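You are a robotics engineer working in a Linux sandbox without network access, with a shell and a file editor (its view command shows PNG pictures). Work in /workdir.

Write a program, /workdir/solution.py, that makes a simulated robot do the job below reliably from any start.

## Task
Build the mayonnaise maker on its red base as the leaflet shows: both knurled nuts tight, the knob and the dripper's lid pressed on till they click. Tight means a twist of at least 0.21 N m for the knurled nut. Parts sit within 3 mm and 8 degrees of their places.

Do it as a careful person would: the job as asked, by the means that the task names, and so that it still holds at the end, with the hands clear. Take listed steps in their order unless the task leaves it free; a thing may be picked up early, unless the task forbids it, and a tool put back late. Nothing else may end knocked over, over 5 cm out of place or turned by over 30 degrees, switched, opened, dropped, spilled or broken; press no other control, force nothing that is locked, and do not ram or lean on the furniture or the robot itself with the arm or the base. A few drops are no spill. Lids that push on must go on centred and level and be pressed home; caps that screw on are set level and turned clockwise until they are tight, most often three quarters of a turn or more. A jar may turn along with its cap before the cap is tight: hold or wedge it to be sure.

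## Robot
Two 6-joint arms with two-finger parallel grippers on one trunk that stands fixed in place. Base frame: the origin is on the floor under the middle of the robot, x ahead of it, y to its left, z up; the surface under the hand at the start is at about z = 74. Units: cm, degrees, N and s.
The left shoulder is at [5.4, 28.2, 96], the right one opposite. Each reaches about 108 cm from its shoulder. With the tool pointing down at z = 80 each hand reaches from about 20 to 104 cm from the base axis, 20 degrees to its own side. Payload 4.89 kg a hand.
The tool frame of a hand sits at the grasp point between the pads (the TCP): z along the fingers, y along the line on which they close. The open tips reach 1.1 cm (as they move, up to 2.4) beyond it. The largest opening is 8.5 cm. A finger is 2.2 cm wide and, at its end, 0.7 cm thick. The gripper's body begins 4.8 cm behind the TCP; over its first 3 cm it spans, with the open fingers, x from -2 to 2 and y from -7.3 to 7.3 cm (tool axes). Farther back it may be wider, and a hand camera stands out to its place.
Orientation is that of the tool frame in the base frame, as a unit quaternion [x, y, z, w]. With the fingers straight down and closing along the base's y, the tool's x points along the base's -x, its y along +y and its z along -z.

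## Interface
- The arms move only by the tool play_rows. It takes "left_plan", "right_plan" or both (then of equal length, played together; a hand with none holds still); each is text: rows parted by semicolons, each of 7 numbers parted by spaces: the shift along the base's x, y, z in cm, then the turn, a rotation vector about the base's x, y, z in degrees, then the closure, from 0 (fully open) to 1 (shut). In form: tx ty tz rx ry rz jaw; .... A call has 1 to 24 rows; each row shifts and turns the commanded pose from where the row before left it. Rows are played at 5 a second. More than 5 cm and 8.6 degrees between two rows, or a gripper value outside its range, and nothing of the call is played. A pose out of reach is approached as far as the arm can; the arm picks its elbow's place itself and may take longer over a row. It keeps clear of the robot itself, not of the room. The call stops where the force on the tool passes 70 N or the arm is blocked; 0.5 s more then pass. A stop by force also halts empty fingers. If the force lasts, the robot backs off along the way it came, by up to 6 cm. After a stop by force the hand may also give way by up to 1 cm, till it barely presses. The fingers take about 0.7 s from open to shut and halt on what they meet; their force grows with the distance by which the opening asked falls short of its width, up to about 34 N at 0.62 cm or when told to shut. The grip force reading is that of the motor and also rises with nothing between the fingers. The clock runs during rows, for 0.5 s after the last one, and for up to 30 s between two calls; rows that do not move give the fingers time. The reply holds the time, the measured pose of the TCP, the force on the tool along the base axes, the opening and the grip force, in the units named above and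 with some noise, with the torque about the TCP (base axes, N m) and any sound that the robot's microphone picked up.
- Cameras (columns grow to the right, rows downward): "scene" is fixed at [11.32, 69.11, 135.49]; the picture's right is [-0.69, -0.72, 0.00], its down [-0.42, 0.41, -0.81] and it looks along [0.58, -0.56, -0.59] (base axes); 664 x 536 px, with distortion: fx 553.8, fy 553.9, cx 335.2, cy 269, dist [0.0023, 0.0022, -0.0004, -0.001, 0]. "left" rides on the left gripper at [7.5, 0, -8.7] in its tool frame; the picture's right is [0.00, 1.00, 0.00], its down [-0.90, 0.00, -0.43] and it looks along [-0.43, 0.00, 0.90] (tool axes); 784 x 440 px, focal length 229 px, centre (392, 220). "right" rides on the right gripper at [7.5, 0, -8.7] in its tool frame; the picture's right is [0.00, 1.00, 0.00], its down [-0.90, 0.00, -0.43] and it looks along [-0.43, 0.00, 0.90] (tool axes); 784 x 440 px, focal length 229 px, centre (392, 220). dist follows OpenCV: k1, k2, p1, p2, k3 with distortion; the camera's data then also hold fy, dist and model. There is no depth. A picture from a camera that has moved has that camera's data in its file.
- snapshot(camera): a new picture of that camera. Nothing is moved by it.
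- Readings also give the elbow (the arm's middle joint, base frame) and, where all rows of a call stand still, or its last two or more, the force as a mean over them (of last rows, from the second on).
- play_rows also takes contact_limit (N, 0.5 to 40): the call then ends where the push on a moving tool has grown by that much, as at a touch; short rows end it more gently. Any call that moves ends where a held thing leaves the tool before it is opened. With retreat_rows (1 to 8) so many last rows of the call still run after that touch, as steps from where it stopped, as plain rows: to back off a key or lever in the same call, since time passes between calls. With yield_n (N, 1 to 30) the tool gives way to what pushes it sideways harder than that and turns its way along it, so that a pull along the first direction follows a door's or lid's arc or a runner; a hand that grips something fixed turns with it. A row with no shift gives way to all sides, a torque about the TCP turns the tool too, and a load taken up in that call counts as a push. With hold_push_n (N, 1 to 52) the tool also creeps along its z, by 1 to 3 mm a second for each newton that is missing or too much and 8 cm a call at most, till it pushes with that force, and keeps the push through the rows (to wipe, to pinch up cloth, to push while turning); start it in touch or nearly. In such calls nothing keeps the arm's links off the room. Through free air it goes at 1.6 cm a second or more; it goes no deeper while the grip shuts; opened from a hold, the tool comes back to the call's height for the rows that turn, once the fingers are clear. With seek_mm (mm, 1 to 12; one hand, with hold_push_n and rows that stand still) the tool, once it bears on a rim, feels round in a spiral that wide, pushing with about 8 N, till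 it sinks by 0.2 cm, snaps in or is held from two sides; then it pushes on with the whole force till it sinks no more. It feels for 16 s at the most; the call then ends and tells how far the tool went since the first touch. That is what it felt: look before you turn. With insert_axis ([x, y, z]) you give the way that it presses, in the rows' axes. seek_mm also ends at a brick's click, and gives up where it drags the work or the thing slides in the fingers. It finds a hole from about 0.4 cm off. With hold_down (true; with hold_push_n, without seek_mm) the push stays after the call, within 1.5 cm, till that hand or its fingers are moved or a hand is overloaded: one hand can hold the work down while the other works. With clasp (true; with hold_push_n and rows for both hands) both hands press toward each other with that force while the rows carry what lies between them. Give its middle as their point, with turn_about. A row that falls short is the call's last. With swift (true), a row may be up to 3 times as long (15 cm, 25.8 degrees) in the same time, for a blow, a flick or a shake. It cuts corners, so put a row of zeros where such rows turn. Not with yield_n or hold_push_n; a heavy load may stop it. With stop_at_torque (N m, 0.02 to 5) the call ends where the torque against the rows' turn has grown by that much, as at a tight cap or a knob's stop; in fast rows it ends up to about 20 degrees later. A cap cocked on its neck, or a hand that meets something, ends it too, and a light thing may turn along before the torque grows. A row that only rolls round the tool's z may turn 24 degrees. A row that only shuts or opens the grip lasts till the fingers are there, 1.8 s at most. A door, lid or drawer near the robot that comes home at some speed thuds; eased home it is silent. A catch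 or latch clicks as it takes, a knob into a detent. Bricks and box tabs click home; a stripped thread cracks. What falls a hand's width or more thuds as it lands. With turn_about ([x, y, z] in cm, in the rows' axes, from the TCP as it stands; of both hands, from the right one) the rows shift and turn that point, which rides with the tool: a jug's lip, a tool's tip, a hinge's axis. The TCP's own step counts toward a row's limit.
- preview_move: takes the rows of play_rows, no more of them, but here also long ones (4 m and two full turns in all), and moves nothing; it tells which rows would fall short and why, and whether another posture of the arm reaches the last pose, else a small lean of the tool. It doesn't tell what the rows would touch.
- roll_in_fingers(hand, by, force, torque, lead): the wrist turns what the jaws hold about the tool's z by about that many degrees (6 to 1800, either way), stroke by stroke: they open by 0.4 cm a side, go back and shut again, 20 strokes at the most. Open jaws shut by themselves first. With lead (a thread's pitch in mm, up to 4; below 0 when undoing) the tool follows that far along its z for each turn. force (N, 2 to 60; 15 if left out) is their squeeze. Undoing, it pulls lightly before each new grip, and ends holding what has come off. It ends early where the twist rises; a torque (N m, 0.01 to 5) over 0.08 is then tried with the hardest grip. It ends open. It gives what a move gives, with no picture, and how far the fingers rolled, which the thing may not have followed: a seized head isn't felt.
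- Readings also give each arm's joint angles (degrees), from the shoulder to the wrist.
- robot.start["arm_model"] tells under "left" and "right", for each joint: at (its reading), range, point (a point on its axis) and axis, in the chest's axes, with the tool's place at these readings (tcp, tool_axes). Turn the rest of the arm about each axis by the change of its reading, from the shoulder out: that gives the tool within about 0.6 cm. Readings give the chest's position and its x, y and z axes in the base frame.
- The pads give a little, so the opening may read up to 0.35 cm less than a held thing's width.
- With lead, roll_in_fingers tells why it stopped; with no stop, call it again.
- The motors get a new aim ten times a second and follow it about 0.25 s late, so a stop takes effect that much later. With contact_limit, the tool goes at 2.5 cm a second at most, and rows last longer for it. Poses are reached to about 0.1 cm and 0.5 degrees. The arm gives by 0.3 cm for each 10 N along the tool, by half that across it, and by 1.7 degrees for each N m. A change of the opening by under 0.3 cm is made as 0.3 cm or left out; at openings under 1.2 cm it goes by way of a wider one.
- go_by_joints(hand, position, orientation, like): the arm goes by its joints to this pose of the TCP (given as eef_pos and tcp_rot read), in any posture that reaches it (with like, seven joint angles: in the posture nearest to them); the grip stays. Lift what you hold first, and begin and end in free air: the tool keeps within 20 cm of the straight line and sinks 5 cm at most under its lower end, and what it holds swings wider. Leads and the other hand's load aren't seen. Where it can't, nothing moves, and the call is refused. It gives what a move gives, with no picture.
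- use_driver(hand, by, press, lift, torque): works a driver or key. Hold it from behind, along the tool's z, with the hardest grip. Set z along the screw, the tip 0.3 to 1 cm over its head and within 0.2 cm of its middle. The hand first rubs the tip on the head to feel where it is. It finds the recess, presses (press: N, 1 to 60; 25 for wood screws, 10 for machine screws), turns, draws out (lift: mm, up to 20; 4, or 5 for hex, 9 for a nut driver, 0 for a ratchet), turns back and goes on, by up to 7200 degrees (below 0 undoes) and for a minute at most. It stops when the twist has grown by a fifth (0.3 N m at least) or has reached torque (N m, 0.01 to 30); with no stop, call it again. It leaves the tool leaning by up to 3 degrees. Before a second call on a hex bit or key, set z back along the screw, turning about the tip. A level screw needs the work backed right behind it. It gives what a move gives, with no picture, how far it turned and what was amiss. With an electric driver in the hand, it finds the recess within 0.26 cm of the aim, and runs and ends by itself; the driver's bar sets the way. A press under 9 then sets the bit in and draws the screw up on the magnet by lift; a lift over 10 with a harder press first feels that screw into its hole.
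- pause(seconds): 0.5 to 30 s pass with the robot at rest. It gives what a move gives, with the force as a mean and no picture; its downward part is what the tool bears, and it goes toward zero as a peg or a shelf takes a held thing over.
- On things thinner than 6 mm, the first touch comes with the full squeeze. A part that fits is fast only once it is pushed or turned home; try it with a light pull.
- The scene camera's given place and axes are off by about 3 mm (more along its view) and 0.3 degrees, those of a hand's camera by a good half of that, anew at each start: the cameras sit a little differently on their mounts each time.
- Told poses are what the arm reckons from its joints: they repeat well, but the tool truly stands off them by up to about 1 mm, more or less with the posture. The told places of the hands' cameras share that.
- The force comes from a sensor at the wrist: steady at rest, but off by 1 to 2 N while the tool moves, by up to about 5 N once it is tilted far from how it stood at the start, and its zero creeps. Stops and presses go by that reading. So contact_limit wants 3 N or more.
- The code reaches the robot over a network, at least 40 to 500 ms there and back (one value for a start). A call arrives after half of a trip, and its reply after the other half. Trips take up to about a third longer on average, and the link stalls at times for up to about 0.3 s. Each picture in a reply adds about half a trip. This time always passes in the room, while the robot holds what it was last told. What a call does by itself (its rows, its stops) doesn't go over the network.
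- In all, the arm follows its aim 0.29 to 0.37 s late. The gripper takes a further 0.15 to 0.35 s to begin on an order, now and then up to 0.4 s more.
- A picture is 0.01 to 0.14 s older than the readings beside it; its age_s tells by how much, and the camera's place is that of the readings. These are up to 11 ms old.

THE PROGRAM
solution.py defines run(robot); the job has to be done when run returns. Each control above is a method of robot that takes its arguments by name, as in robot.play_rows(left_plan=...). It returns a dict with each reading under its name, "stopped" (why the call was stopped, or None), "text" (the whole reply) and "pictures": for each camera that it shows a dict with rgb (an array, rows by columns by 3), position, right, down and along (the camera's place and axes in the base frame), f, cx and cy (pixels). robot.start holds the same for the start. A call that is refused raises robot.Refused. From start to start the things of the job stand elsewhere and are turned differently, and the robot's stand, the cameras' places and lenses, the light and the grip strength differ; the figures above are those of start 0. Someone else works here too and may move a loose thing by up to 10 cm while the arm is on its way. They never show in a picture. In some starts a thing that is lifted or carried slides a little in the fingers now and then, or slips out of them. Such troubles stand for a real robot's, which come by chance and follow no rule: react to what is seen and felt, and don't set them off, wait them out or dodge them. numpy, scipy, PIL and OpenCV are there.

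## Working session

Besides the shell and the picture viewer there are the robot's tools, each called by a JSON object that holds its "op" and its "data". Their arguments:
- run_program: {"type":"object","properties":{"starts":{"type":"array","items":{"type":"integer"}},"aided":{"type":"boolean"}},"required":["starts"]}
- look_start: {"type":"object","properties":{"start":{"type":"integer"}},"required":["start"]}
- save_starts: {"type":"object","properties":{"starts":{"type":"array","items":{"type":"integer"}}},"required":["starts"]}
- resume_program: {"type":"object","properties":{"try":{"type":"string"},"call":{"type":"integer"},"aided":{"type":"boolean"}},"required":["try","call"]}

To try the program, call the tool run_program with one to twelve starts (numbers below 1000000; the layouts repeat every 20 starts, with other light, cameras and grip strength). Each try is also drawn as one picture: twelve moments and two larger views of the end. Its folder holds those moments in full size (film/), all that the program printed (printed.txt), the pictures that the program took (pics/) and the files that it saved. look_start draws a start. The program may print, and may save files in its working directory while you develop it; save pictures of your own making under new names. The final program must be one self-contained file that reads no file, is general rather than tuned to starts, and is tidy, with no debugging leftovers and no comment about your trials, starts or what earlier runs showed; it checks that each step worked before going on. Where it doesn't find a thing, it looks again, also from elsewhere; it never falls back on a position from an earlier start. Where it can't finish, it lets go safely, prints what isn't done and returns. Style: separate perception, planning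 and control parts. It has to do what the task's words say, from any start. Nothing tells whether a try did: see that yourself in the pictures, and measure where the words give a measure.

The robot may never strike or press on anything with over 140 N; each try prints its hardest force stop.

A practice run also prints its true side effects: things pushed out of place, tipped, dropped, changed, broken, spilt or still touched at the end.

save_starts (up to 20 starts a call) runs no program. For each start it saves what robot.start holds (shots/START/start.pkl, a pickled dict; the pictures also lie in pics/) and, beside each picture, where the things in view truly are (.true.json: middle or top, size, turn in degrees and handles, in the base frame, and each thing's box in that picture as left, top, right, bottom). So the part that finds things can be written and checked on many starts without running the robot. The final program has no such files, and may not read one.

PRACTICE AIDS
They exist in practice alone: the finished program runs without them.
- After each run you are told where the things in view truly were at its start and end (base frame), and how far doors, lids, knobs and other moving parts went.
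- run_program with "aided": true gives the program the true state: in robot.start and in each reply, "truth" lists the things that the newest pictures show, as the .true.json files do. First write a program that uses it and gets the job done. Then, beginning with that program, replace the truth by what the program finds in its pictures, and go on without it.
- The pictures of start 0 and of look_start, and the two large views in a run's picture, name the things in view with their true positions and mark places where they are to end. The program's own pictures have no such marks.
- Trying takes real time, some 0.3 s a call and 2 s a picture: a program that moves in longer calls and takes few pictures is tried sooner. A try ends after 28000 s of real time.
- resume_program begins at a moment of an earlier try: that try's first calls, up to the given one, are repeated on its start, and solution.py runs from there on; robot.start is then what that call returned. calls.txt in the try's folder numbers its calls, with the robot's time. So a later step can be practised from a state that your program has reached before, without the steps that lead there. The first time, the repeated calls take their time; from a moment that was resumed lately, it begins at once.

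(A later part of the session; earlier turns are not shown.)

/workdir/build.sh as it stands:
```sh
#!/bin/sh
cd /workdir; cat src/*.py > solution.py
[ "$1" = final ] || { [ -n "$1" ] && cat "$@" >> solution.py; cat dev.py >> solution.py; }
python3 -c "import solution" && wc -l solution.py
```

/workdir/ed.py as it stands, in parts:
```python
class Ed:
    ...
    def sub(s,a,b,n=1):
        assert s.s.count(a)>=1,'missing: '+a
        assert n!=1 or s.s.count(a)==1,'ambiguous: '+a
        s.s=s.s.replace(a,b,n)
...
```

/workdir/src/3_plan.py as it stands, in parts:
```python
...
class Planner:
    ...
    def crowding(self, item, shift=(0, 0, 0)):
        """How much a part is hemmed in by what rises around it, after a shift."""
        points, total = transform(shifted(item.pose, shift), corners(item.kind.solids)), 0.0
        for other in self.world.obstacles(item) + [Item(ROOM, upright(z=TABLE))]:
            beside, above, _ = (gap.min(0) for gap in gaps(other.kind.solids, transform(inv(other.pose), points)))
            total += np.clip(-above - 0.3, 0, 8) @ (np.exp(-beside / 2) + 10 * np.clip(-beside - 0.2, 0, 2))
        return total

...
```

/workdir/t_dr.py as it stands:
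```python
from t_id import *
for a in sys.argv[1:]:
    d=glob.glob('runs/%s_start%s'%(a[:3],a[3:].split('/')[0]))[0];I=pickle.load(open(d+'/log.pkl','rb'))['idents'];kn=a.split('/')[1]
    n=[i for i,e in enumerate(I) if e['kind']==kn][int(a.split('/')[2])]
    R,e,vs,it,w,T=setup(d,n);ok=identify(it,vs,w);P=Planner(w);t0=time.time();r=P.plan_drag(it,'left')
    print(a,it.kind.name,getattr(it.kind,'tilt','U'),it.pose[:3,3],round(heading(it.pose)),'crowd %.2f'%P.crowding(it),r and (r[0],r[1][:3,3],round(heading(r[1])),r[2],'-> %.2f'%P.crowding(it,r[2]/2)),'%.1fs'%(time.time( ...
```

```bash
cd /workdir && export OMP_NUM_THREADS=1 && python3 - <<'EOF'
from ed import Ed
with Ed('3_plan.py') as e:
    e.sub('''            total += np.clip(-above - 0.3, 0, 8) @ (np.exp(-beside / 2) + 10 * np.clip(-beside - 0.2, 0, 2))
''','''            nearness = np.interp(beside, [-2.0, -0.2, 2.0, 5.0, 12.0], [20.0, 1.0, 0.4, 0.1, 0.0])
            total += np.clip(-above - 0.55, 0, 8) @ nearness
''')
EOF
python3 t_dr.py 02685/pillar/0 027100/knob/-1 027104/pillar/1 027100/pillar/1 027102/crank/-1; ./build.sh inj.py e8.py
```

```text
02685/pillar/0 pillar 90 [53.13  7.82 73.81] 87 crowd 5.68 ('left', array([52.89,  7.92, 77.97]), -93, array([-0.61,  0.04,  0.  ]), '-> 3.46') 0.2s
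027100/knob/-1 knob 180 [55.35  9.89 74.02] -5 crowd 1.04 ('right', array([55.97,  9.84, 79.6 ]), 175, array([-3.21,  0.26,  0.  ]), '-> 0.48') 0.0s
027104/pillar/1 pillar 90 [ 43.89 -35.98  74.03] 0 crowd 0.23 ('right', array([ 44.31, -35.98,  78.2 ]), -90, array([-1.94,  0.01,  0.  ]), '-> 0.16') 0.0s
027100/pillar/1 pillar 90 [ 66.29 -24.76  74.06] 166 crowd 1.90 ('right', array([ 66.45, -24.12,  78.22]), -104, array([-0.76, -3.13,  0.  ]), '-> 1.03') 0.0s
027102/crank/-1 crank U [69.38 -3.67 75.22] -176 crowd 10.52 ('left', array([69.35, -3.34, 79.  ]), 94, array([ 0.18, -2.55,  0.  ]), '-> 6.63') 0.1s
2218 solution.py
```

{"op": "resume_program", "data": {"try": "027_start99", "call": 254, "aided": true}}

```text
start 99: the program ran to its end; ended at 841 s after 214 calls; force stops 0; side effects: none; picture: runs/028_start99/film.png
truly, at the start (base frame, cm): mixer base middle [67.1, 12.5, 82.3], turned -92.0 degrees; mixing bowl middle [74.7, 39.3, 78.1], turned -109.0 degrees; gear deck middle [49.0, 26.0, 75.0], turned -105.0 degrees; geared beater middle [80.6, -5.9, 80.8], turned -80.0 degrees; geared beater middle [81.6, -11.8, 80.8], turned -80.0 degrees; drive gear middle [49.4, 5.1, 76.5], turned -68.0 degrees; top bridge middle [79.3, 10.3, 74.5], turned -94.0 degrees; crank arm middle [48.1, -12.7, 75.2], turned -102.0 degrees; oil dripper middle [82.5, -17.2, 85.3], turned -80.0 degrees; tall pillar middle [69.9, -13.1, 79.4], turned -83.0 degrees; short spacer middle [68.7, -3.2, 76.4], turned -83.0 degrees; tall pillar middle [70.5, -18.1, 79.4], turned -83.0 degrees; short spacer middle [69.3, -8.1, 76.4], turned -83.0 degrees; crank knob middle [56.1, -20.8, 75.6], turned -114.0 degrees; dripper lid middle [75.4, 27.8,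 74.9], turned -89.0 degrees; knurled nut middle [64.1, -6.2, 76.0], turned -83.0 degrees
truly, at the end (base frame, cm): mixer base middle [67.1, 12.5, 82.3], turned -92.0 degrees; mixing bowl middle [67.1, 12.5, 79.7], turned -141.0 degrees; gear deck middle [66.9, 12.4, 85.7], turned -92.0 degrees; geared beater middle [66.0, 14.6, 82.7], turned -47.0 degrees; geared beater middle [72.4, 3.8, 77.0], turned -83.0 degrees; drive gear middle [49.4, 5.1, 76.5], turned -68.0 degrees; top bridge middle [79.3, 10.3, 74.5], turned -94.0 degrees; crank arm middle [48.1, -12.7, 75.2], turned -102.0 degrees; oil dripper middle [82.5, -17.2, 85.3], turned -80.0 degrees; tall pillar middle [67.5, 21.0, 80.4], turned -129.0 degrees; short spacer middle [68.7, -3.2, 76.4], turned -83.0 degrees; tall pillar middle [66.9, 4.0, 80.4], turned -131.0 degrees; short spacer middle [69.3, -8.1, 76.4], turned -83.0 degrees; crank knob middle [56.1, -20.8, 75.6], turned -114.0 degrees; dripper lid middle [75.4, 27.8, 74.9], turned -89.0 degrees; knurled nut middle [64.1, -6.2, 76.0], turned -83.0 degrees
beater: the beater is not where it was
beater: no beater is to be seen
beater: the beater is not where it was
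beater: no beater is to be seen
beater: no beater is to be seen
beater: no beater is to be seen
beater: no beater is to be seen
beater: no beater is to be seen
NOT DONE beater t 840.5 cpu 116
```

{"op": "resume_program", "data": {"try": "027_start102", "call": 773, "aided": true}}

```text
start 102: the program ran to its end; ended at 4253 s after 1295 calls; force stops 0; side effects: none; picture: runs/029_start102/film.png
truly, at the start (base frame, cm): mixer base middle [66.2, 11.0, 82.3], turned -91.0 degrees; mixing bowl middle [74.6, 41.3, 78.1], turned -76.0 degrees; gear deck middle [50.1, 35.6, 75.0], turned -123.0 degrees; geared beater middle [92.3, -5.4, 80.8], turned -121.0 degrees; geared beater middle [89.3, -10.5, 80.8], turned -121.0 degrees; drive gear middle [50.7, -1.9, 76.5], turned -70.0 degrees; top bridge middle [79.3, 11.4, 74.5], turned -92.0 degrees; crank arm middle [52.0, -15.3, 75.2], turned -97.0 degrees; oil dripper middle [86.5, -15.3, 85.3], turned -121.0 degrees; tall pillar middle [71.9, -14.4, 79.4], turned -86.0 degrees; short spacer middle [71.2, -4.4, 76.4], turned -86.0 degrees; tall pillar middle [72.3, -19.4, 79.4], turned -86.0 degrees; short spacer middle [71.5, -9.4, 76.4], turned -86.0 degrees; crank knob middle [59.2, -11.7, 75.6], turned -75.0 degrees; dripper lid middle [78.8, 26.4, 74.9], turned -82.0 degrees; knurled nut middle [66.4, -7.3, 76.0], turned -86.0 degrees
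truly, at the end (base frame, cm): mixer base middle [66.0, 10.9, 82.3], turned -92.0 degrees; mixing bowl middle [66.0, 11.0, 79.7], turned -121.0 degrees; gear deck middle [65.9, 10.9, 85.7], turned -92.0 degrees; geared beater middle [65.0, 13.1, 82.7], turned 166.0 degrees; geared beater middle [64.8, 8.7, 82.7], turned -105.0 degrees; drive gear middle [68.3, 10.8, 88.4], turned -92.0 degrees; top bridge middle [66.9, 10.8, 88.9], turned -92.0 degrees; crank arm middle [67.7, -3.9, 76.4], turned -176.0 degrees; oil dripper middle [61.7, 11.0, 87.2], turned -54.0 degrees; tall pillar middle [65.7, 2.5, 80.4], turned -118.0 degrees; short spacer middle [65.8, 2.4, 87.1], turned -42.0 degrees; crank knob middle [59.2, -11.7, 75.6], turned -75.0 degrees; dripper lid middle [61.7, 11.0, 90.7], turned -83.0 degrees; knurled nut middle [66.3, 19.4, 90.2], turned 156.0 degrees; knurled nut middle [65.8, 2.4, 90.2], turned -36.0 degrees
crank: the crank is not where it was
crank: the crank cannot be set right
crank: the crank cannot be set right
crank: the crank cannot be set right
crank: the crank cannot be set right
crank: the crank cannot be set right
crank: the crank cannot be set right
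crank: the crank cannot be set right
NOT DONE crank t 4253.0 cpu 660
```

```bash
cd /workdir; grep -v "fit base\|stock\|clear_hand" runs/028_start99/notes.txt | cut -c1-200 | head -36; echo; grep -v "fit base\|stock\|clear_hand" runs/029_start102/notes.txt | cut -c1-200 | head -26
```

```text
  416.5 #0  ===== 5 beater
  420.6 #2   fit beater ROUGH [0] sup 0.11 n 54 moved [-0.56  0.1  -0.01] [-0. -0.  6.] err [  9.56 -16.34  -0.55] 9.2 tilt 22
  420.6 #2   SETBACK the beater is not where it was
  420.6 #2  survey
  441.9 #17   find_part beater (25, array([70.12,  5.08, 76.07]))
  441.9 #17   examine
  463.2 #28    identify beater [7, 8, 9] False 25 at [72.24  5.15 81.5 ] tilt 25 err [0.84 0.65 0.  ] true tilt 22
  463.2 #28   find_part beater None
  463.2 #28  ===== 5 beater
  463.2 #28   SETBACK no beater is to be seen
  474.6 #29  survey
  514.1 #56   find_part beater ('UPRIGHT', array([70.35,  5.51, 76.11]))
  514.1 #56   examine
  537.4 #67    identify beater [23, 24, 25] True 25 at [71.58  6.72 81.59] tilt 25 err [0.18 2.22 0.09] true tilt 22
  537.4 #67  ===== 5 beater
  537.4 #67   set_aside
  567.4 #69    close_in beater left pitch -18 yaw 17 -> pitch -18 yaw -26 cost 24.0 to [44. 20. 74.]
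  573.1 #72     fit beater 25 STRAYED [26] [0.51] 53 moved [ 0.25 -0.16 -0.02] [-0.  -0.  -0.4] at [71.85  6.55 81.57] tilt 25 err [0.45 2.05 0.07] true tilt 22
  580.1 #75     fit beater 25 STRAYED [26, 27] [0.5  0.17] 96 moved [-0.05 -0.1  -0.01] [ 0.   0.  -0.6] at [71.81  6.43 81.57] tilt 25 err [-0.59  2.63  4.57] true tilt 76
  580.1 #75     SETBACK the beater is not where it was
  585.1 #77  survey
  625.8 #105   find_part beater None
  625.8 #105  ===== 5 beater
  625.8 #105   SETBACK no beater is to be seen
  625.8 #105  survey
  675.8 #132   find_part beater None
  675.8 #132  ===== 5 beater
  675.8 #132   SETBACK no beater is to be seen
  675.8 #132  survey
  725.9 #159   find_part beater None
  725.9 #159  ===== 5 beater
  725.9 #159   SETBACK no beater is to be seen
  725.9 #159  survey
  776.1 #186   find_part beater None
  776.1 #186  ===== 5 beater
  776.1 #186   SETBACK no beater is to be seen

 1593.0 #0  ===== 14 crank
 1596.3 #2   fit crank ROUGH [0] sup 0.00 n 148 moved [ 0.   -0.01  0.  ] [-0.  0. -0.] err [-18.14 -17.3   -1.18] 78.3 tilt 0
 1596.3 #2   SETBACK the crank is not where it was
 1596.3 #2  survey
 1615.5 #15   find_part crank (90, array([67.61, -3.56, 75.44]))
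 1615.5 #15   examine
 1644.0 #24    identify crank [7, 8, 9] True 180 at [67.63 -3.81 75.85] tilt 166 err [-0.07  0.09 -0.55] true tilt 0
 1644.0 #24  ===== 14 crank
 1644.0 #24   draw_out
 1686.4 #30    inexact [-0.    0.05  0.21] [-0.17  0.32  0.03]
 1688.8 #32    touch at 4.0 N short [-0.01 -0.02  1.55] F [-0.8 -0.1  2.8]
 1692.3 #35    examine
 1708.6 #46     identify crank [10, 11, 12] True UPRIGHT at [67.74 -3.77 76.36] tilt 1 err [ 0.04  0.13 -0.04] true tilt 0
 1708.6 #46   draw_out
 1733.4 #52    inexact [-0.06 -0.03  0.25] [-0.17  0.32  0.28]
 1735.7 #54    touch at 4.0 N short [ 0.02 -0.04  2.63] F [-1.1 -0.6  3.3]
 1739.9 #57    touch at 10.0 N short [-0.1   1.35 -0.2 ] F [ 1.5 -1.4  0. ]
 1741.1 #58    examine
 1756.8 #69     identify crank [13, 14, 15] True UPRIGHT at [67.74 -3.79 76.4 ] tilt 1 err [0.04 0.11 0.  ] true tilt 0
 1756.8 #69   draw_out
 1780.1 #75    inexact [0.03 0.05 0.23] [-0.16 -0.01  0.04]
 1782.4 #77    touch at 4.0 N short [-0.1  -0.08  2.55] F [1.2 0.6 3.6]
 1786.2 #80    touch at 10.0 N short [-0.12  1.7   0.01] F [-0.5 -0.6  3.2]
 1787.4 #81    examine
 1803.2 #92     identify crank [16, 17, 18] True UPRIGHT at [67.73 -3.8  76.35] tilt 0 err [ 0.03  0.1  -0.05] true tilt 0
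 1803.2 #92   draw_out
```

```bash
cd /workdir && cp -r src src_029_drag && cp src_027/*.py src/ && ./build.sh final && cat src_027/*.py | cmp - solution.py && echo "same as src_027" && head -c $(stat -c %s solution.py) runs/027_start96/solution.py | cmp - solution.py && echo "same code as ran in batch 027"; grep -n "truth\|open(.*['\"]\|pickle\|import os\|START\|RESUME" solution.py; awk 'length>120' solution.py | wc -l; tail -14 solution.py
```

```text
1963 solution.py
same as src_027
same code as ran in batch 027
0
            except Setback as setback:
                print(f"while clearing the hands: {setback}")


def run(robot):
    builder = Builder(robot)
    try:
        left_over = builder.build()
    finally:
        builder.leave()
    if left_over:
        print("Not done:", ", ".join(step.kind.name for step in left_over))
    else:
        print("The mayonnaise maker is built.")
```

{"op": "run_program", "data": {"starts": [106,107,108,109,110,111,112,113,114,115,116,117], "aided": false}}

```text
start 106: the program ran to its end; ended at 1257 s after 572 calls; force stops 0; side effects: none; picture: runs/030_start106/film.png
truly, at the start (base frame, cm): mixer base middle [63.0, 10.9, 82.3], turned -78.0 degrees; mixing bowl middle [75.6, 41.6, 78.1], turned -94.0 degrees; gear deck middle [56.9, 38.8, 75.0], turned -101.0 degrees; geared beater middle [83.4, -11.2, 80.8], turned -115.0 degrees; geared beater middle [80.9, -16.7, 80.8], turned -115.0 degrees; drive gear middle [49.7, 0.5, 76.5], turned -91.0 degrees; top bridge middle [78.3, 10.3, 74.5], turned -96.0 degrees; crank arm middle [56.3, -15.0, 75.2], turned -71.0 degrees; oil dripper middle [78.5, -21.7, 85.3], turned -115.0 degrees; tall pillar middle [69.0, -18.8, 79.4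], turned -91.0 degrees; short spacer middle [69.3, -8.8, 76.4], turned -91.0 degrees; tall pillar middle [68.9, -23.8, 79.4], turned -91.0 degrees; short spacer middle [69.1, -13.8, 76.4], turned -91.0 degrees; crank knob middle [48.1, -17.5, 75.6], turned -75.0 degrees; dripper lid middle [69.7, 31.4, 74.9], turned -96.0 degrees; knurled nut middle [64.2, -11.1, 76.0], turned -91.0 degrees
truly, at the end (base frame, cm): mixer base middle [63.0, 10.9, 82.3], turned -78.0 degrees; mixing bowl middle [63.0, 10.9, 79.7], turned -110.0 degrees; gear deck middle [62.8, 10.9, 85.7], turned -78.0 degrees; geared beater middle [61.3, 12.9, 82.7], turned -96.0 degrees; geared beater middle [62.2, 8.5, 82.7], turned -42.0 degrees; drive gear middle [65.1, 11.3, 88.4], turned -77.0 degrees; top bridge middle [63.9, 11.2, 88.9], turned -78.0 degrees; crank arm middle [65.5, 9.7, 90.7], turned -76.0 degrees; oil dripper middle [58.7, 10.0, 87.2], turned -103.0 degrees; tall pillar middle [61.2, 19.3, 80.4], turned -115.0 degrees; tall pillar middle [64.7, 2.6, 80.4], turned -110.0 degrees; short spacer middle [64.7, 2.6, 87.1], turned -36.0 degrees; crank knob middle [65.9, 7.9, 92.1], turned -101.0 degrees; dripper lid middle [58.7, 10.0, 90.7], turned -113.0 degrees; knurled nut middle [61.2, 19.2, 90.2], turned -29.0 degrees; knurled nut middle [64.8, 2.6, 90.2], turned -150.0 degrees
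The mayonnaise maker is built.

start 107: the program ran to its end; ended at 1227 s after 597 calls; force stops 0; side effects: none; picture: runs/030_start107/film.png
truly, at the start (base frame, cm): mixer base middle [62.6, 12.2, 82.3], turned -81.0 degrees; mixing bowl middle [74.6, 40.8, 78.1], turned -102.0 degrees; gear deck middle [59.4, 37.0, 75.0], turned -99.0 degrees; geared beater middle [83.2, -11.0, 80.8], turned -104.0 degrees; geared beater middle [81.7, -16.9, 80.8], turned -104.0 degrees; drive gear middle [46.4, 0.5, 76.5], turned -99.0 degrees; top bridge middle [78.3, 11.9, 74.5], turned -91.0 degrees; crank arm middle [55.3, -12.2, 75.2], turned -102.0 degrees; oil dripper middle [80.4, -22.2, 85.3], turned -104.0 degrees; tall pillar middle [69.8, -15.2, 79.4], turned -102.0 degrees; short spacer middle [71.8, -5.4, 76.4], turned -102.0 degrees; tall pillar middle [68.8, -20.1, 79.4], turned -102.0 degrees; short spacer middle [70.8, -10.3, 76.4], turned -102.0 degrees; crank knob middle [51.2, -23.4, 75.6], turned -68.0 degrees; dripper lid middle [74.8, 28.7, 74.9], turned -117.0 degrees; knurled nut middle [66.4, -6.9, 76.0], turned -102.0 degrees
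truly, at the end (base frame, cm): mixer base middle [62.6, 12.2, 82.3], turned -81.0 degrees; mixing bowl middle [62.6, 12.2, 79.7], turned -135.0 degrees; gear deck middle [62.4, 12.2, 85.7], turned -80.0 degrees; geared beater middle [61.0, 14.2, 82.7], turned -96.0 degrees; geared beater middle [61.7, 9.9, 82.7], turned -43.0 degrees; drive gear middle [64.7, 12.6, 88.4], turned -81.0 degrees; top bridge middle [63.5, 12.4, 88.9], turned -81.0 degrees; crank arm middle [65.0, 10.9, 90.7], turned -80.0 degrees; oil dripper middle [58.2, 11.5, 87.2], turned -94.0 degrees; tall pillar middle [63.9, 3.8, 80.4], turned -135.0 degrees; short spacer middle [63.9, 3.8, 87.1], turned -45.0 degrees; dripper lid middle [58.2, 11.5, 90.7], turned -137.0 degrees; knurled nut middle [64.0, 3.8, 90.2], turned -179.0 degrees
bowl: the bowl is not where it was
The mayonnaise maker is built.

start 108: the program ran to its end; ended at 1338 s after 689 calls; force stops 0; side effects: none; picture: runs/030_start108/film.png
truly, at the start (base frame, cm): mixer base middle [62.8, 11.8, 82.3], turned -82.0 degrees; mixing bowl middle [74.7, 40.7, 78.1], turned -99.0 degrees; gear deck middle [57.4, 36.2, 75.0], turned -100.0 degrees; geared beater middle [89.8, -8.1, 80.8], turned -111.0 degrees; geared beater middle [87.7, -13.7, 80.8], turned -111.0 degrees; drive gear middle [47.8, -3.4, 76.5], turned -84.0 degrees; top bridge middle [77.5, 14.3, 74.5], turned -77.0 degrees; crank arm middle [50.2, -17.6, 75.2], turned -89.0 degrees; oil dripper middle [85.8, -18.8, 85.3], turned -111.0 degrees; tall pillar middle [69.8, -18.0, 79.4], turned -100.0 degrees; short spacer middle [71.4, -8.2, 76.4], turned -100.0 degrees; tall pillar middle [68.9, -22.9, 79.4], turned -100.0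 degrees; short spacer middle [70.6, -13.1, 76.4], turned -100.0 degrees; crank knob middle [49.5, -10.9, 75.6], turned -112.0 degrees; dripper lid middle [71.0, 30.6, 74.9], turned -82.0 degrees; knurled nut middle [66.1, -9.8, 76.0], turned -100.0 degrees
truly, at the end (base frame, cm): mixer base middle [62.8, 11.8, 82.3], turned -82.0 degrees; mixing bowl middle [62.8, 11.8, 79.7], turned -120.0 degrees; gear deck middle [62.5, 11.7, 85.7], turned -82.0 degrees; geared beater middle [61.2, 13.8, 82.7], turned -101.0 degrees; geared beater middle [61.8, 9.4, 82.7], turned -104.0 degrees; drive gear middle [64.9, 12.0, 88.4], turned -81.0 degrees; top bridge middle [63.7, 11.9, 88.9], turned -82.0 degrees; crank arm middle [65.2, 10.3, 90.7], turned -81.0 degrees; oil dripper middle [58.4, 11.0, 87.2], turned -102.0 degrees; tall pillar middle [61.5, 20.2, 80.4], turned -120.0 degrees; tall pillar middle [64.0, 3.4, 80.4], turned -123.0 degrees; short spacer middle [64.0, 3.3, 87.1], turned -46.0 degrees; crank knob middle [65.5, 8.5, 92.1], turned -136.0 degrees; dripper lid middle [58.4, 11.0, 90.7], turned -102.0 degrees; knurled nut middle [61.5, 20.2, 90.2], turned 180.0 degrees; knurled nut middle [64.0, 3.4, 90.2], turned -179.0 degrees
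bowl: the bowl does not go into its place
The mayonnaise maker is built.

start 109: the program ran to its end; ended at 1178 s after 611 calls; force stops 0; side effects: none; picture: runs/030_start109/film.png
truly, at the start (base frame, cm): mixer base middle [62.1, 10.8, 82.3], turned -90.0 degrees; mixing bowl middle [75.2, 38.2, 78.1], turned -98.0 degrees; gear deck middle [55.2, 37.1, 75.0], turned -80.0 degrees; geared beater middle [76.9, -8.3, 80.8], turned -87.0 degrees; geared beater middle [77.3, -14.3, 80.8], turned -87.0 degrees; drive gear middle [46.5, 6.1, 76.5], turned -107.0 degrees; top bridge middle [76.8, 14.3, 74.5], turned -72.0 degrees; crank arm middle [58.3, -12.8, 75.2], turned -61.0 degrees; oil dripper middle [77.6, -19.8, 85.3], turned -87.0 degrees; tall pillar middle [69.8, -15.0, 79.4], turned -90.0 degrees; short spacer middle [69.8, -5.0, 76.4], turned -90.0 degrees; tall pillar middle [69.8, -20.0, 79.4], turned -90.0 degrees; short spacer middle [69.8, -10.0, 76.4], turned -90.0 degrees; crank knob middle [51.9, -25.0, 75.6], turned -123.0 degrees; dripper lid middle [73.7, 28.4, 74.9], turned -85.0 degrees; knurled nut middle [64.8, -7.5, 76.0], turned -90.0 degrees
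truly, at the end (base frame, cm): mixer base middle [62.1, 10.8, 82.3], turned -90.0 degrees; mixing bowl middle [62.2, 10.8, 79.7], turned -128.0 degrees; gear deck middle [61.9, 10.9, 85.7], turned -90.0 degrees; geared beater middle [60.9, 13.1, 82.7], turned -47.0 degrees; geared beater middle [60.9, 8.7, 82.7], turned -48.0 degrees; drive gear middle [64.3, 10.8, 88.4], turned -91.0 degrees; top bridge middle [63.0, 10.8, 88.9], turned -90.0 degrees; crank arm middle [64.3, 9.2, 90.7], turned -90.0 degrees; oil dripper middle [57.7, 10.8, 87.2], turned -86.0 degrees; tall pillar middle [62.2, 2.3, 80.4], turned -142.0 degrees; short spacer middle [62.1, 2.3, 87.1], turned -30.0 degrees; crank knob middle [64.3, 7.3, 92.1], turned -46.0 degrees; dripper lid middle [57.7, 10.8, 90.7], turned -85.0 degrees; knurled nut middle [62.1, 2.3, 90.2], turned -177.0 degrees
The mayonnaise maker is built.

start 110: the program ran to its end; ended at 1394 s after 648 calls; force stops 0; side effects: none; picture: runs/030_start110/film.png
truly, at the start (base frame, cm): mixer base middle [63.3, 13.1, 82.3], turned -88.0 degrees; mixing bowl middle [74.0, 37.9, 78.1], turned -94.0 degrees; gear deck middle [55.6, 37.6, 75.0], turned -92.0 degrees; geared beater middle [91.0, -3.6, 80.8], turned -94.0 degrees; geared beater middle [90.6, -9.6, 80.8], turned -94.0 degrees; drive gear middle [46.9, 3.7, 76.5], turned -79.0 degrees; top bridge middle [75.3, 8.7, 74.5], turned -90.0 degrees; crank arm middle [54.8, -11.7, 75.2], turned -50.0 degrees; oil dripper middle [90.3, -15.1, 85.3], turned -94.0 degrees; tall pillar middle [72.5, -18.8, 79.4], turned -83.0 degrees; short spacer middle [71.2, -8.8, 76.4], turned -83.0 degrees; tall pillar middle [73.2, -23.7, 79.4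], turned -83.0 degrees; short spacer middle [71.9, -13.8, 76.4], turned -83.0 degrees; crank knob middle [54.5, -21.3, 75.6], turned -106.0 degrees; dripper lid middle [74.3, 28.2, 74.9], turned -121.0 degrees; knurled nut middle [66.6, -12.0, 76.0], turned -83.0 degrees
truly, at the end (base frame, cm): mixer base middle [63.3, 13.1, 82.3], turned -88.0 degrees; mixing bowl middle [63.3, 13.0, 79.7], turned -122.0 degrees; gear deck middle [63.2, 13.0, 85.7], turned -88.0 degrees; geared beater middle [62.1, 15.2, 82.7], turned -106.0 degrees; geared beater middle [62.2, 10.8, 82.7], turned 9.0 degrees; drive gear middle [65.5, 13.1, 88.4], turned 2.0 degrees; top bridge middle [64.2, 13.2, 88.9], turned -88.0 degrees; crank arm middle [65.7, 11.4, 90.7], turned -87.0 degrees; oil dripper middle [58.9, 12.8, 87.2], turned -106.0 degrees; tall pillar middle [63.7, 4.6, 80.4], turned -20.0 degrees; short spacer middle [63.5, 4.5, 87.1], turned -51.0 degrees; crank knob middle [65.7, 9.6, 92.1], turned -141.0 degrees; dripper lid middle [58.9, 12.8, 90.7], turned -119.0 degrees; knurled nut middle [63.0, 21.6, 90.2], turned -32.0 degrees; knurled nut middle [63.6, 4.6, 90.2], turned -33.0 degrees
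deck: stopped in row 4 (left hand): the held thing left the tool; the commanded pose is now the measured one
gear: the gear is not where it was
The mayonnaise maker is built.

start 111: the program ran to its end; ended at 1313 s after 588 calls; force stops 0; side effects: none; picture: runs/030_start111/film.png
truly, at the start (base frame, cm): mixer base middle [64.4, 12.1, 82.3], turned -102.0 degrees; mixing bowl middle [73.5, 37.9, 78.1], turned -100.0 degrees; gear deck middle [51.4, 37.3, 75.0], turned -65.0 degrees; geared beater middle [81.5, -8.5, 80.8], turned -94.0 degrees; geared beater middle [81.1, -14.5, 80.8], turned -94.0 degrees; drive gear middle [48.5, 0.3, 76.5], turned -62.0 degrees; top bridge middle [79.0, 14.3, 74.5], turned -95.0 degrees; crank arm middle [47.8, -7.8, 75.2], turned -104.0 degrees; oil dripper middle [80.8, -20.0, 85.3], turned -94.0 degrees; tall pillar middle [72.9, -14.5, 79.4], turned -93.0 degrees; short spacer middle [73.4, -4.5, 76.4], turned -93.0 degrees; tall pillar middle [72.6, -19.5, 79.4], turned -93.0 degrees; short spacer middle [73.2, -9.5, 76.4], turned -93.0 degrees; crank knob middle [60.2, -11.9, 75.6], turned -126.0 degrees; dripper lid middle [70.1, 27.4, 74.9], turned -94.0 degrees; knurled nut middle [68.3, -6.7, 76.0], turned -93.0 degrees
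truly, at the end (base frame, cm): mixer base middle [64.6, 12.0, 82.3], turned -103.0 degrees; mixing bowl middle [64.7, 12.0, 79.7], turned -143.0 degrees; gear deck middle [64.3, 12.0, 85.7], turned -103.0 degrees; geared beater middle [63.8, 14.4, 82.7], turned -60.0 degrees; geared beater middle [62.9, 10.0, 82.7], turned -87.0 degrees; drive gear middle [66.7, 11.5, 88.4], turned -103.0 degrees; top bridge middle [65.4, 11.8, 88.9], turned -103.0 degrees; crank arm middle [66.3, 9.8, 90.7], turned -103.0 degrees; oil dripper middle [60.2, 12.9, 87.2], turned -106.0 degrees; tall pillar middle [66.5, 20.3, 80.4], turned -138.0 degrees; tall pillar middle [62.7, 3.8, 80.4], turned -63.0 degrees; short spacer middle [62.6, 3.7, 87.1], turned -66.0 degrees; crank knob middle [65.9, 8.0, 92.1], turned -73.0 degrees; dripper lid middle [60.2, 12.9, 90.7], turned -17.0 degrees; knurled nut middle [66.5, 20.3, 90.2], turned -31.0 degrees; knurled nut middle [62.7, 3.7, 90.2], turned -57.0 degrees
The mayonnaise maker is built.

start 112: the program ran to its end; ended at 1214 s after 592 calls; force stops 0; side effects: none; picture: runs/030_start112/film.png
truly, at the start (base frame, cm): mixer base middle [65.4, 12.5, 82.3], turned -95.0 degrees; mixing bowl middle [73.1, 42.1, 78.1], turned -104.0 degrees; gear deck middle [52.1, 38.0, 75.0], turned -106.0 degrees; geared beater middle [80.1, -8.2, 80.8], turned -92.0 degrees; geared beater middle [79.9, -14.2, 80.8], turned -92.0 degrees; drive gear middle [48.6, 3.8, 76.5], turned -56.0 degrees; top bridge middle [79.5, 7.6, 74.5], turned -91.0 degrees; crank arm middle [48.5, -11.7, 75.2], turned -53.0 degrees; oil dripper middle [79.8, -19.7, 85.3], turned -92.0 degrees; tall pillar middle [70.1, -16.2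, 79.4], turned -80.0 degrees; short spacer middle [68.4, -6.3, 76.4], turned -80.0 degrees; tall pillar middle [70.9, -21.1, 79.4], turned -80.0 degrees; short spacer middle [69.2, -11.3, 76.4], turned -80.0 degrees; crank knob middle [54.6, -11.1, 75.6], turned -82.0 degrees; dripper lid middle [73.4, 32.0, 74.9], turned -86.0 degrees; knurled nut middle [63.9, -9.7, 76.0], turned -80.0 degrees
truly, at the end (base frame, cm): mixer base middle [65.4, 12.4, 82.3], turned -95.0 degrees; mixing bowl middle [65.4, 12.4, 79.7], turned -135.0 degrees; gear deck middle [65.3, 12.4, 85.7], turned -95.0 degrees; geared beater middle [64.5, 14.6, 82.7], turned -50.0 degrees; geared beater middle [64.0, 10.3, 82.7], turned -57.0 degrees; drive gear middle [67.6, 12.2, 88.4], turned -94.0 degrees; top bridge middle [66.3, 12.4, 88.9], turned -95.0 degrees; crank arm middle [67.5, 10.5, 90.7], turned -94.0 degrees; oil dripper middle [61.1, 12.7, 87.2], turned -98.0 degrees; tall pillar middle [66.2, 20.9, 80.4], turned -117.0 degrees; tall pillar middle [64.7, 3.9, 80.4], turned -12.0 degrees; short spacer middle [64.6, 4.0, 87.1], turned -116.0 degrees; crank knob middle [67.4, 8.7, 92.1], turned -136.0 degrees; dripper lid middle [61.1, 12.7, 90.7], turned -91.0 degrees; knurled nut middle [66.2, 20.9, 90.2], turned -165.0 degrees; knurled nut middle [64.7, 4.0, 90.2], turned -37.0 degrees
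The mayonnaise maker is built.

start 113: the program ran to its end; ended at 1402 s after 561 calls; force stops 0; side effects: none; picture: runs/030_start113/film.png
truly, at the start (base frame, cm): mixer base middle [60.8, 11.5, 82.3], turned -82.0 degrees; mixing bowl middle [75.4, 39.0, 78.1], turned -64.0 degrees; gear deck middle [55.9, 37.8, 75.0], turned -54.0 degrees; geared beater middle [78.3, -11.6, 80.8], turned -85.0 degrees; geared beater middle [78.8, -17.6, 80.8], turned -85.0 degrees; drive gear middle [47.5, 2.3, 76.5], turned -128.0 degrees; top bridge middle [75.2, 12.6, 74.5], turned -77.0 degrees; crank arm middle [43.8, -5.9, 75.2], turned -125.0 degrees; oil dripper middle [79.3, -23.1, 85.3], turned -85.0 degrees; tall pillar middle [68.0, -15.3, 79.4], turned -90.0 degrees; short spacer middle [67.9, -5.3, 76.4], turned -90.0 degrees; tall pillar middle [68.0, -20.3, 79.4], turned -90.0 degrees; short spacer middle [67.9, -10.3, 76.4], turned -90.0 degrees; crank knob middle [55.5, -18.9, 75.6], turned -106.0 degrees; dripper lid middle [76.1, 27.4, 74.9], turned -96.0 degrees; knurled nut middle [62.9, -7.8, 76.0], turned -90.0 degrees
truly, at the end (base frame, cm): mixer base middle [60.8, 11.5, 82.3], turned -82.0 degrees; mixing bowl middle [60.8, 11.4, 79.7], turned -83.0 degrees; gear deck middle [60.6, 11.5, 85.7], turned -81.0 degrees; geared beater middle [59.3, 13.5, 82.7], turned -43.0 degrees; geared beater middle [59.9, 9.2, 82.7], turned -47.0 degrees; drive gear middle [63.0, 11.8, 88.4], turned -170.0 degrees; top bridge middle [61.6, 11.6, 88.9], turned -81.0 degrees; crank arm middle [63.3, 10.1, 90.7], turned -80.0 degrees; oil dripper middle [56.5, 10.8, 87.2], turned -76.0 degrees; tall pillar middle [59.5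, 19.9, 80.4], turned -117.0 degrees; tall pillar middle [62.1, 3.1, 80.4], turned -132.0 degrees; short spacer middle [62.0, 3.0, 87.1], turned -38.0 degrees; crank knob middle [63.6, 8.3, 92.1], turned -32.0 degrees; dripper lid middle [56.5, 10.8, 90.7], turned -118.0 degrees; knurled nut middle [59.5, 19.9, 90.2], turned -160.0 degrees; knurled nut middle [62.0, 3.0, 90.2], turned -168.0 degrees
The mayonnaise maker is built.

start 114: the program ran to its end; ended at 1210 s after 582 calls; force stops 0; side effects: none; picture: runs/030_start114/film.png
truly, at the start (base frame, cm): mixer base middle [62.2, 11.4, 82.3], turned -83.0 degrees; mixing bowl middle [76.7, 43.0, 78.1], turned -89.0 degrees; gear deck middle [57.8, 40.8, 75.0], turned -87.0 degrees; geared beater middle [79.4, -11.3, 80.8], turned -60.0 degrees; geared beater middle [82.4, -16.5, 80.8], turned -60.0 degrees; drive gear middle [47.7, 1.8, 76.5], turned -122.0 degrees; top bridge middle [78.5, 10.4, 74.5], turned -96.0 degrees; crank arm middle [45.5, -6.3, 75.2], turned -91.0 degrees; oil dripper middle [85.1, -21.3, 85.3], turned -60.0 degrees; tall pillar middle [68.8, -18.0, 79.4], turned -93.0 degrees; short spacer middle [69.3, -8.0, 76.4], turned -93.0 degrees; tall pillar middle [68.5, -23.0, 79.4], turned -93.0 degrees; short spacer middle [69.0, -13.0, 76.4], turned -93.0 degrees; crank knob middle [48.4, -23.3, 75.6], turned -99.0 degrees; dripper lid middle [69.3, 32.9, 74.9], turned -126.0 degrees; knurled nut middle [64.2, -10.3, 76.0], turned -93.0 degrees
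truly, at the end (base frame, cm): mixer base middle [62.2, 11.4, 82.3], turned -83.0 degrees; mixing bowl middle [62.2, 11.4, 79.7], turned -112.0 degrees; gear deck middle [61.9, 11.4, 85.7], turned -83.0 degrees; geared beater middle [60.7, 13.5, 82.7], turned -13.0 degrees; geared beater middle [61.2, 9.1, 82.7], turned 50.0 degrees; drive gear middle [64.3, 11.7, 88.4], turned -173.0 degrees; top bridge middle [63.0, 11.6, 88.9], turned -83.0 degrees; crank arm middle [64.5, 10.0, 90.7], turned -83.0 degrees; oil dripper middle [57.8, 10.9, 87.2], turned -53.0 degrees; tall pillar middle [63.2, 3.0, 80.4], turned -116.0 degrees; short spacer middle [63.1, 3.0, 87.1], turned -42.0 degrees; crank knob middle [64.7, 8.2, 92.1], turned -15.0 degrees; dripper lid middle [57.8, 10.9, 90.7], turned -118.0 degrees; knurled nut middle [63.2, 3.0, 90.2], turned -173.0 degrees
The mayonnaise maker is built.

start 115: the program ran to its end; ended at 1177 s after 567 calls; force stops 0; side effects: none; picture: runs/030_start115/film.png
truly, at the start (base frame, cm): mixer base middle [60.7, 12.7, 82.3], turned -78.0 degrees; mixing bowl middle [73.9, 41.5, 78.1], turned -104.0 degrees; gear deck middle [55.5, 39.2, 75.0], turned -98.0 degrees; geared beater middle [87.4, 2.8, 80.8], turned -91.0 degrees; geared beater middle [87.3, -3.2, 80.8], turned -91.0 degrees; drive gear middle [54.3, -6.5, 76.5], turned -101.0 degrees; top bridge middle [76.9, 11.3, 74.5], turned -102.0 degrees; crank arm middle [55.4, -14.3, 75.2], turned -115.0 degrees; oil dripper middle [87.2, -8.7, 85.3], turned -91.0 degrees; tall pillar middle [70.1, -17.0, 79.4], turned -104.0 degrees; short spacer middle [72.4, -7.3, 76.4], turned -104.0 degrees; tall pillar middle [68.9, -21.8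, 79.4], turned -104.0 degrees; short spacer middle [71.3, -12.1, 76.4], turned -104.0 degrees; crank knob middle [48.8, -17.9, 75.6], turned -90.0 degrees; dripper lid middle [76.8, 26.2, 74.9], turned -102.0 degrees; knurled nut middle [67.0, -8.5, 76.0], turned -104.0 degrees
truly, at the end (base frame, cm): mixer base middle [60.7, 12.7, 82.3], turned -78.0 degrees; mixing bowl middle [60.7, 12.7, 79.7], turned -122.0 degrees; gear deck middle [60.4, 12.6, 85.7], turned -78.0 degrees; geared beater middle [59.0, 14.5, 82.7], turned -85.0 degrees; geared beater middle [59.9, 10.3, 82.7], turned -123.0 degrees; drive gear middle [62.8, 13.1, 88.4], turned -77.0 degrees; top bridge middle [61.5, 12.9, 88.9], turned -78.0 degrees; crank arm middle [63.2, 11.5, 90.7], turned -77.0 degrees; oil dripper middle [56.3, 11.7, 87.2], turned -93.0 degrees; tall pillar middle [62.5, 4.4, 80.4], turned -130.0 degrees; short spacer middle [62.4, 4.4, 87.1], turned -44.0 degrees; crank knob middle [63.6, 9.7, 92.1], turned -112.0 degrees; dripper lid middle [56.3, 11.7, 90.7], turned -119.0 degrees; knurled nut middle [58.9, 21.0, 90.2], turned -74.0 degrees; knurled nut middle [62.5, 4.4, 90.2], turned -179.0 degrees
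The mayonnaise maker is built.

start 116: the program ran to its end; ended at 1432 s after 619 calls; force stops 0; side effects: none; picture: runs/030_start116/film.png
truly, at the start (base frame, cm): mixer base middle [60.1, 13.6, 82.3], turned -88.0 degrees; mixing bowl middle [73.2, 41.0, 78.1], turned -73.0 degrees; gear deck middle [53.7, 39.4, 75.0], turned -101.0 degrees; geared beater middle [87.4, 0.3, 80.8], turned -74.0 degrees; geared beater middle [89.0, -5.5, 80.8], turned -74.0 degrees; drive gear middle [44.8, 6.7, 76.5], turned -94.0 degrees; top bridge middle [78.5, 16.9, 74.5], turned -89.0 degrees; crank arm middle [62.4, -15.8, 75.2], turned -68.0 degrees; oil dripper middle [90.5, -10.7, 85.3], turned -74.0 degrees; tall pillar middle [73.4, -13.2, 79.4], turned -90.0 degrees; short spacer middle [73.3, -3.2, 76.4], turned -90.0 degrees; tall pillar middle [73.4, -18.2, 79.4], turned -90.0 degrees; short spacer middle [73.3, -8.2, 76.4], turned -90.0 degrees; crank knob middle [50.4, -12.8, 75.6], turned -66.0 degrees; dripper lid middle [70.2, 20.0, 74.9], turned -86.0 degrees; knurled nut middle [68.3, -5.7, 76.0], turned -90.0 degrees
truly, at the end (base frame, cm): mixer base middle [60.1, 13.6, 82.3], turned -88.0 degrees; mixing bowl middle [60.1, 13.6, 79.7], turned -99.0 degrees; gear deck middle [59.8, 13.6, 85.7], turned -88.0 degrees; geared beater middle [58.8, 15.8, 82.7], turned -50.0 degrees; geared beater middle [58.9, 11.3, 82.7], turned 7.0 degrees; drive gear middle [62.2, 13.6, 88.4], turned -86.0 degrees; top bridge middle [61.0, 13.5, 88.9], turned -88.0 degrees; crank arm middle [62.4, 11.9, 90.7], turned -86.0 degrees; oil dripper middle [55.7, 13.4, 87.2], turned -87.0 degrees; tall pillar middle [59.7, 22.1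, 80.4], turned -125.0 degrees; tall pillar middle [60.4, 5.1, 80.4], turned -117.0 degrees; short spacer middle [60.4, 5.1, 87.1], turned -42.0 degrees; crank knob middle [62.5, 10.1, 92.1], turned -95.0 degrees; dripper lid middle [55.7, 13.4, 90.7], turned 37.0 degrees; knurled nut middle [59.7, 22.1, 90.2], turned -175.0 degrees; knurled nut middle [60.4, 5.1, 90.2], turned -40.0 degrees
deck: stopped in row 5 (left hand): the held thing left the tool; the commanded pose is now the measured one
The mayonnaise maker is built.

start 117: the program ran to its end; ended at 1304 s after 635 calls; force stops 0; side effects: none; picture: runs/030_start117/film.png
truly, at the start (base frame, cm): mixer base middle [62.9, 11.2, 82.3], turned -78.0 degrees; mixing bowl middle [72.2, 40.6, 78.1], turned -88.0 degrees; gear deck middle [56.5, 37.2, 75.0], turned -100.0 degrees; geared beater middle [85.3, -6.2, 80.8], turned -121.0 degrees; geared beater middle [82.2, -11.3, 80.8], turned -121.0 degrees; drive gear middle [45.3, -2.4, 76.5], turned -93.0 degrees; top bridge middle [78.0, 18.5, 74.5], turned -90.0 degrees; crank arm middle [48.0, -13.8, 75.2], turned -90.0 degrees; oil dripper middle [79.4, -16.1, 85.3], turned -121.0 degrees; tall pillar middle [71.4, -18.0, 79.4], turned -91.0 degrees; short spacer middle [71.7, -8.0, 76.4], turned -91.0 degrees; tall pillar middle [71.3, -23.0, 79.4], turned -91.0 degrees; short spacer middle [71.5, -13.0, 76.4], turned -91.0 degrees; crank knob middle [42.8, -11.0, 75.6], turned -85.0 degrees; dripper lid middle [71.3, 29.7, 74.9], turned -102.0 degrees; knurled nut middle [66.6, -10.4, 76.0], turned -91.0 degrees
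truly, at the end (base frame, cm): mixer base middle [62.9, 11.2, 82.3], turned -78.0 degrees; mixing bowl middle [62.9, 11.3, 79.7], turned -106.0 degrees; gear deck middle [62.7, 11.1, 85.7], turned -78.0 degrees; geared beater middle [61.2, 13.0, 82.7], turned -112.0 degrees; geared beater middle [62.1, 8.7, 82.7], turned -63.0 degrees; drive gear middle [65.0, 11.6, 88.4], turned -168.0 degrees; top bridge middle [63.7, 11.4, 88.9], turned -78.0 degrees; crank arm middle [65.4, 10.0, 90.7], turned -78.0 degrees; oil dripper middle [58.5, 10.3, 87.2], turned -124.0 degrees; tall pillar middle [61.1, 19.6, 80.4], turned -114.0 degrees; short spacer middle [61.0, 19.5, 87.1], turned -39.0 degrees; tall pillar middle [64.6, 2.9, 80.4], turned -129.0 degrees; short spacer middle [64.6, 2.8, 87.1], turned -20.0 degrees; crank knob middle [65.8, 8.2, 92.1], turned -112.0 degrees; dripper lid middle [58.5, 10.3, 90.7], turned -120.0 degrees; knurled nut middle [61.1, 19.5, 90.2], turned 179.0 degrees
deck: the deck is not where it was
The mayonnaise maker is built.
```

```bash
cd /workdir && cmp solution.py runs/030_start106/solution.py && echo "solution.py unchanged"; ls runs/030_start107 runs/030_start107/film; cat runs/030_start108/printed.txt | cut -c1-300; grep -n "roll_in" runs/030_start107/calls.txt | cut -c1-250; for s in $(seq 106 117); do echo -n "$s rolls: $(grep -c roll_in runs/030_start$s/calls.txt) | "; done; python3 -c "
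import cv2;print(cv2.imread('runs/030_start107/film.png').shape)"
```

```text
solution.py unchanged
runs/030_start107:
calls.txt
film
film.png
pics
printed.txt
solution.py

runs/030_start107/film:
00_0s.png
01_40s.png
02_86s.png
03_132s.png
04_188s.png
05_268s.png
06_335s.png
07_466s.png
08_700s.png
09_984s.png
10_1093s.png
11_1227s.png
bowl: the bowl does not go into its place
The mayonnaise maker is built.
406:406 700.3 s roll_in_fingers
407:407 765.4 s roll_in_fingers
408:408 800.4 s roll_in_fingers
450:450 919.5 s roll_in_fingers
451:451 983.8 s roll_in_fingers
452:452 1018.8 s roll_in_fingers
106 rolls: 6 | 107 rolls: 6 | 108 rolls: 6 | 109 rolls: 6 | 110 rolls: 6 | 111 rolls: 6 | 112 rolls: 6 | 113 rolls: 6 | 114 rolls: 6 | 115 rolls: 6 | 116 rolls: 6 | 117 rolls: 6 | (1000, 1280, 3)
```

View /workdir/runs/030_start107/film.png

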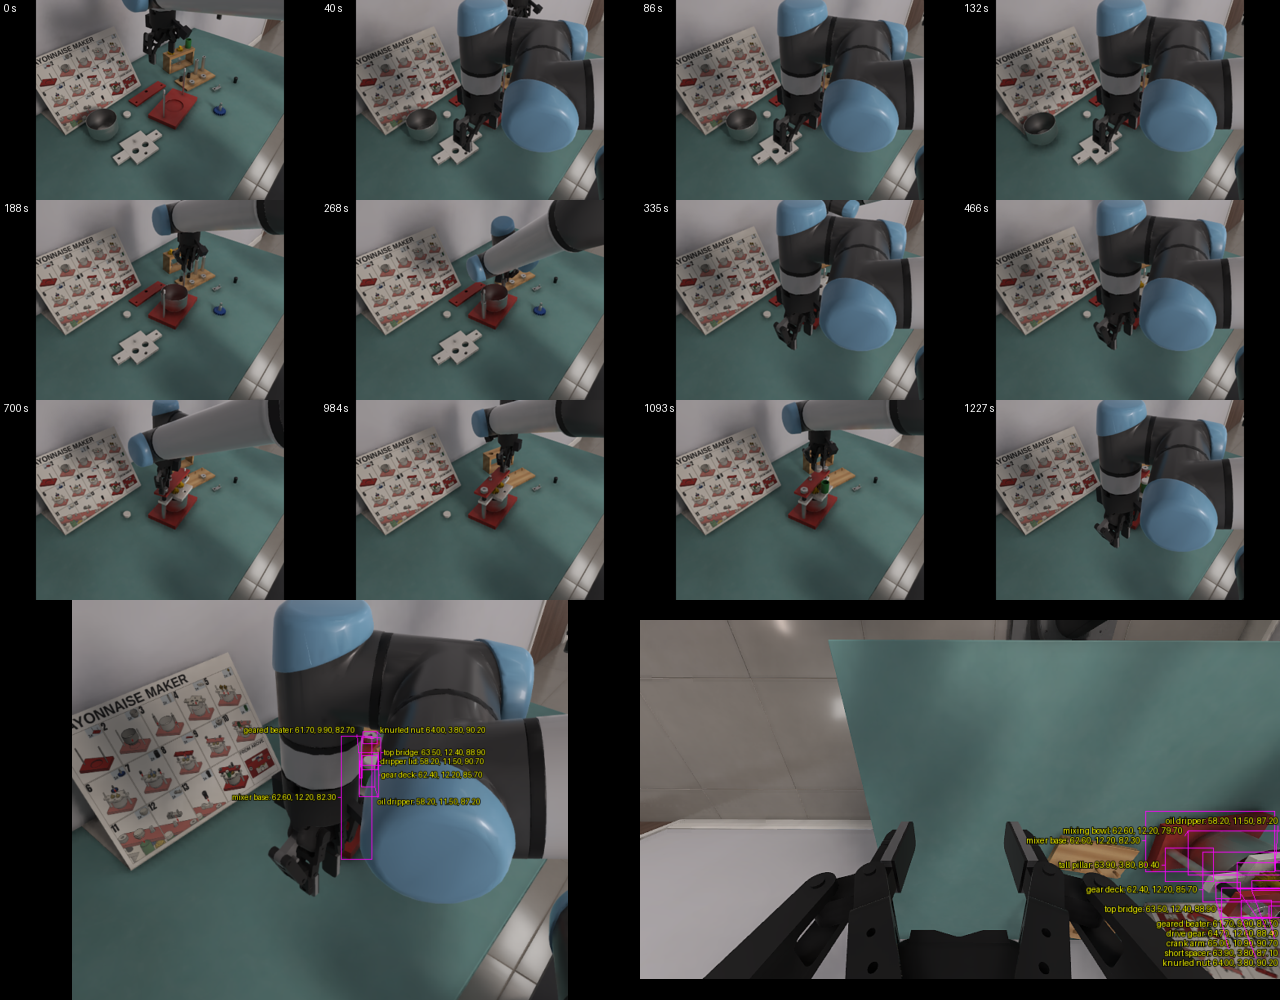

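```bash
cd /workdir && python3 - <<'EOF'
import cv2,glob,os,json,numpy as np
base={106:(63,10.9),107:(62.6,12.2),108:(62.8,11.8),109:(62.1,10.8),110:(63.3,13.1),111:(64.6,12),112:(65.4,12.4),113:(60.8,11.5),114:(62.2,11.4),115:(60.7,12.7),116:(60.1,13.6),117:(62.9,11.2)}
ims=[]
for s,b in base.items():
    f=sorted(glob.glob('runs/030_start%d/pics/*.png'%s),key=lambda f:int(os.path.basename(f).split('_')[0]))[-1]
    im=cv2.imread(f);M=np.array([[1.15,0,200-392*1.15],[0,1.15,150-200*1.15]])
    o=cv2.warpAffine(im,M,(400,300),flags=cv2.INTER_CUBIC);o=np.clip(o*(110/np.median(o))**.7,0,255).astype(np.uint8)
    cv2.putText(o,str(s),(4,16),0,.55,(0,255,255),1);ims.append(o)
cv2.imwrite('v/end030.png',np.vstack([np.hstack(ims[i:i+4]) for i in range(0,12,4)]))
EOF
awk '$1>=40 && $1<=135' runs/030_start108/calls.txt | awk '{print $4}' | uniq -c | tr '\n' ' ' | cut -c1-600
```

```text
      1 snapshot       2 play_rows       1 snapshot       3 play_rows       1 snapshot       1 play_rows       1 snapshot       1 play_rows       1 snapshot       2 play_rows       1 snapshot       1 play_rows       1 snapshot       1 play_rows       1 snapshot       2 play_rows       1 pause       1 play_rows       1 pause       1 snapshot       3 play_rows       1 pause       1 play_rows       1 pause       1 snapshot       2 play_rows       1 pause       1 play_rows       1 pause       1 snapshot       3 play_rows       1 pause       1 play_rows       1 pause       1 snapshot       3 play_r
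```

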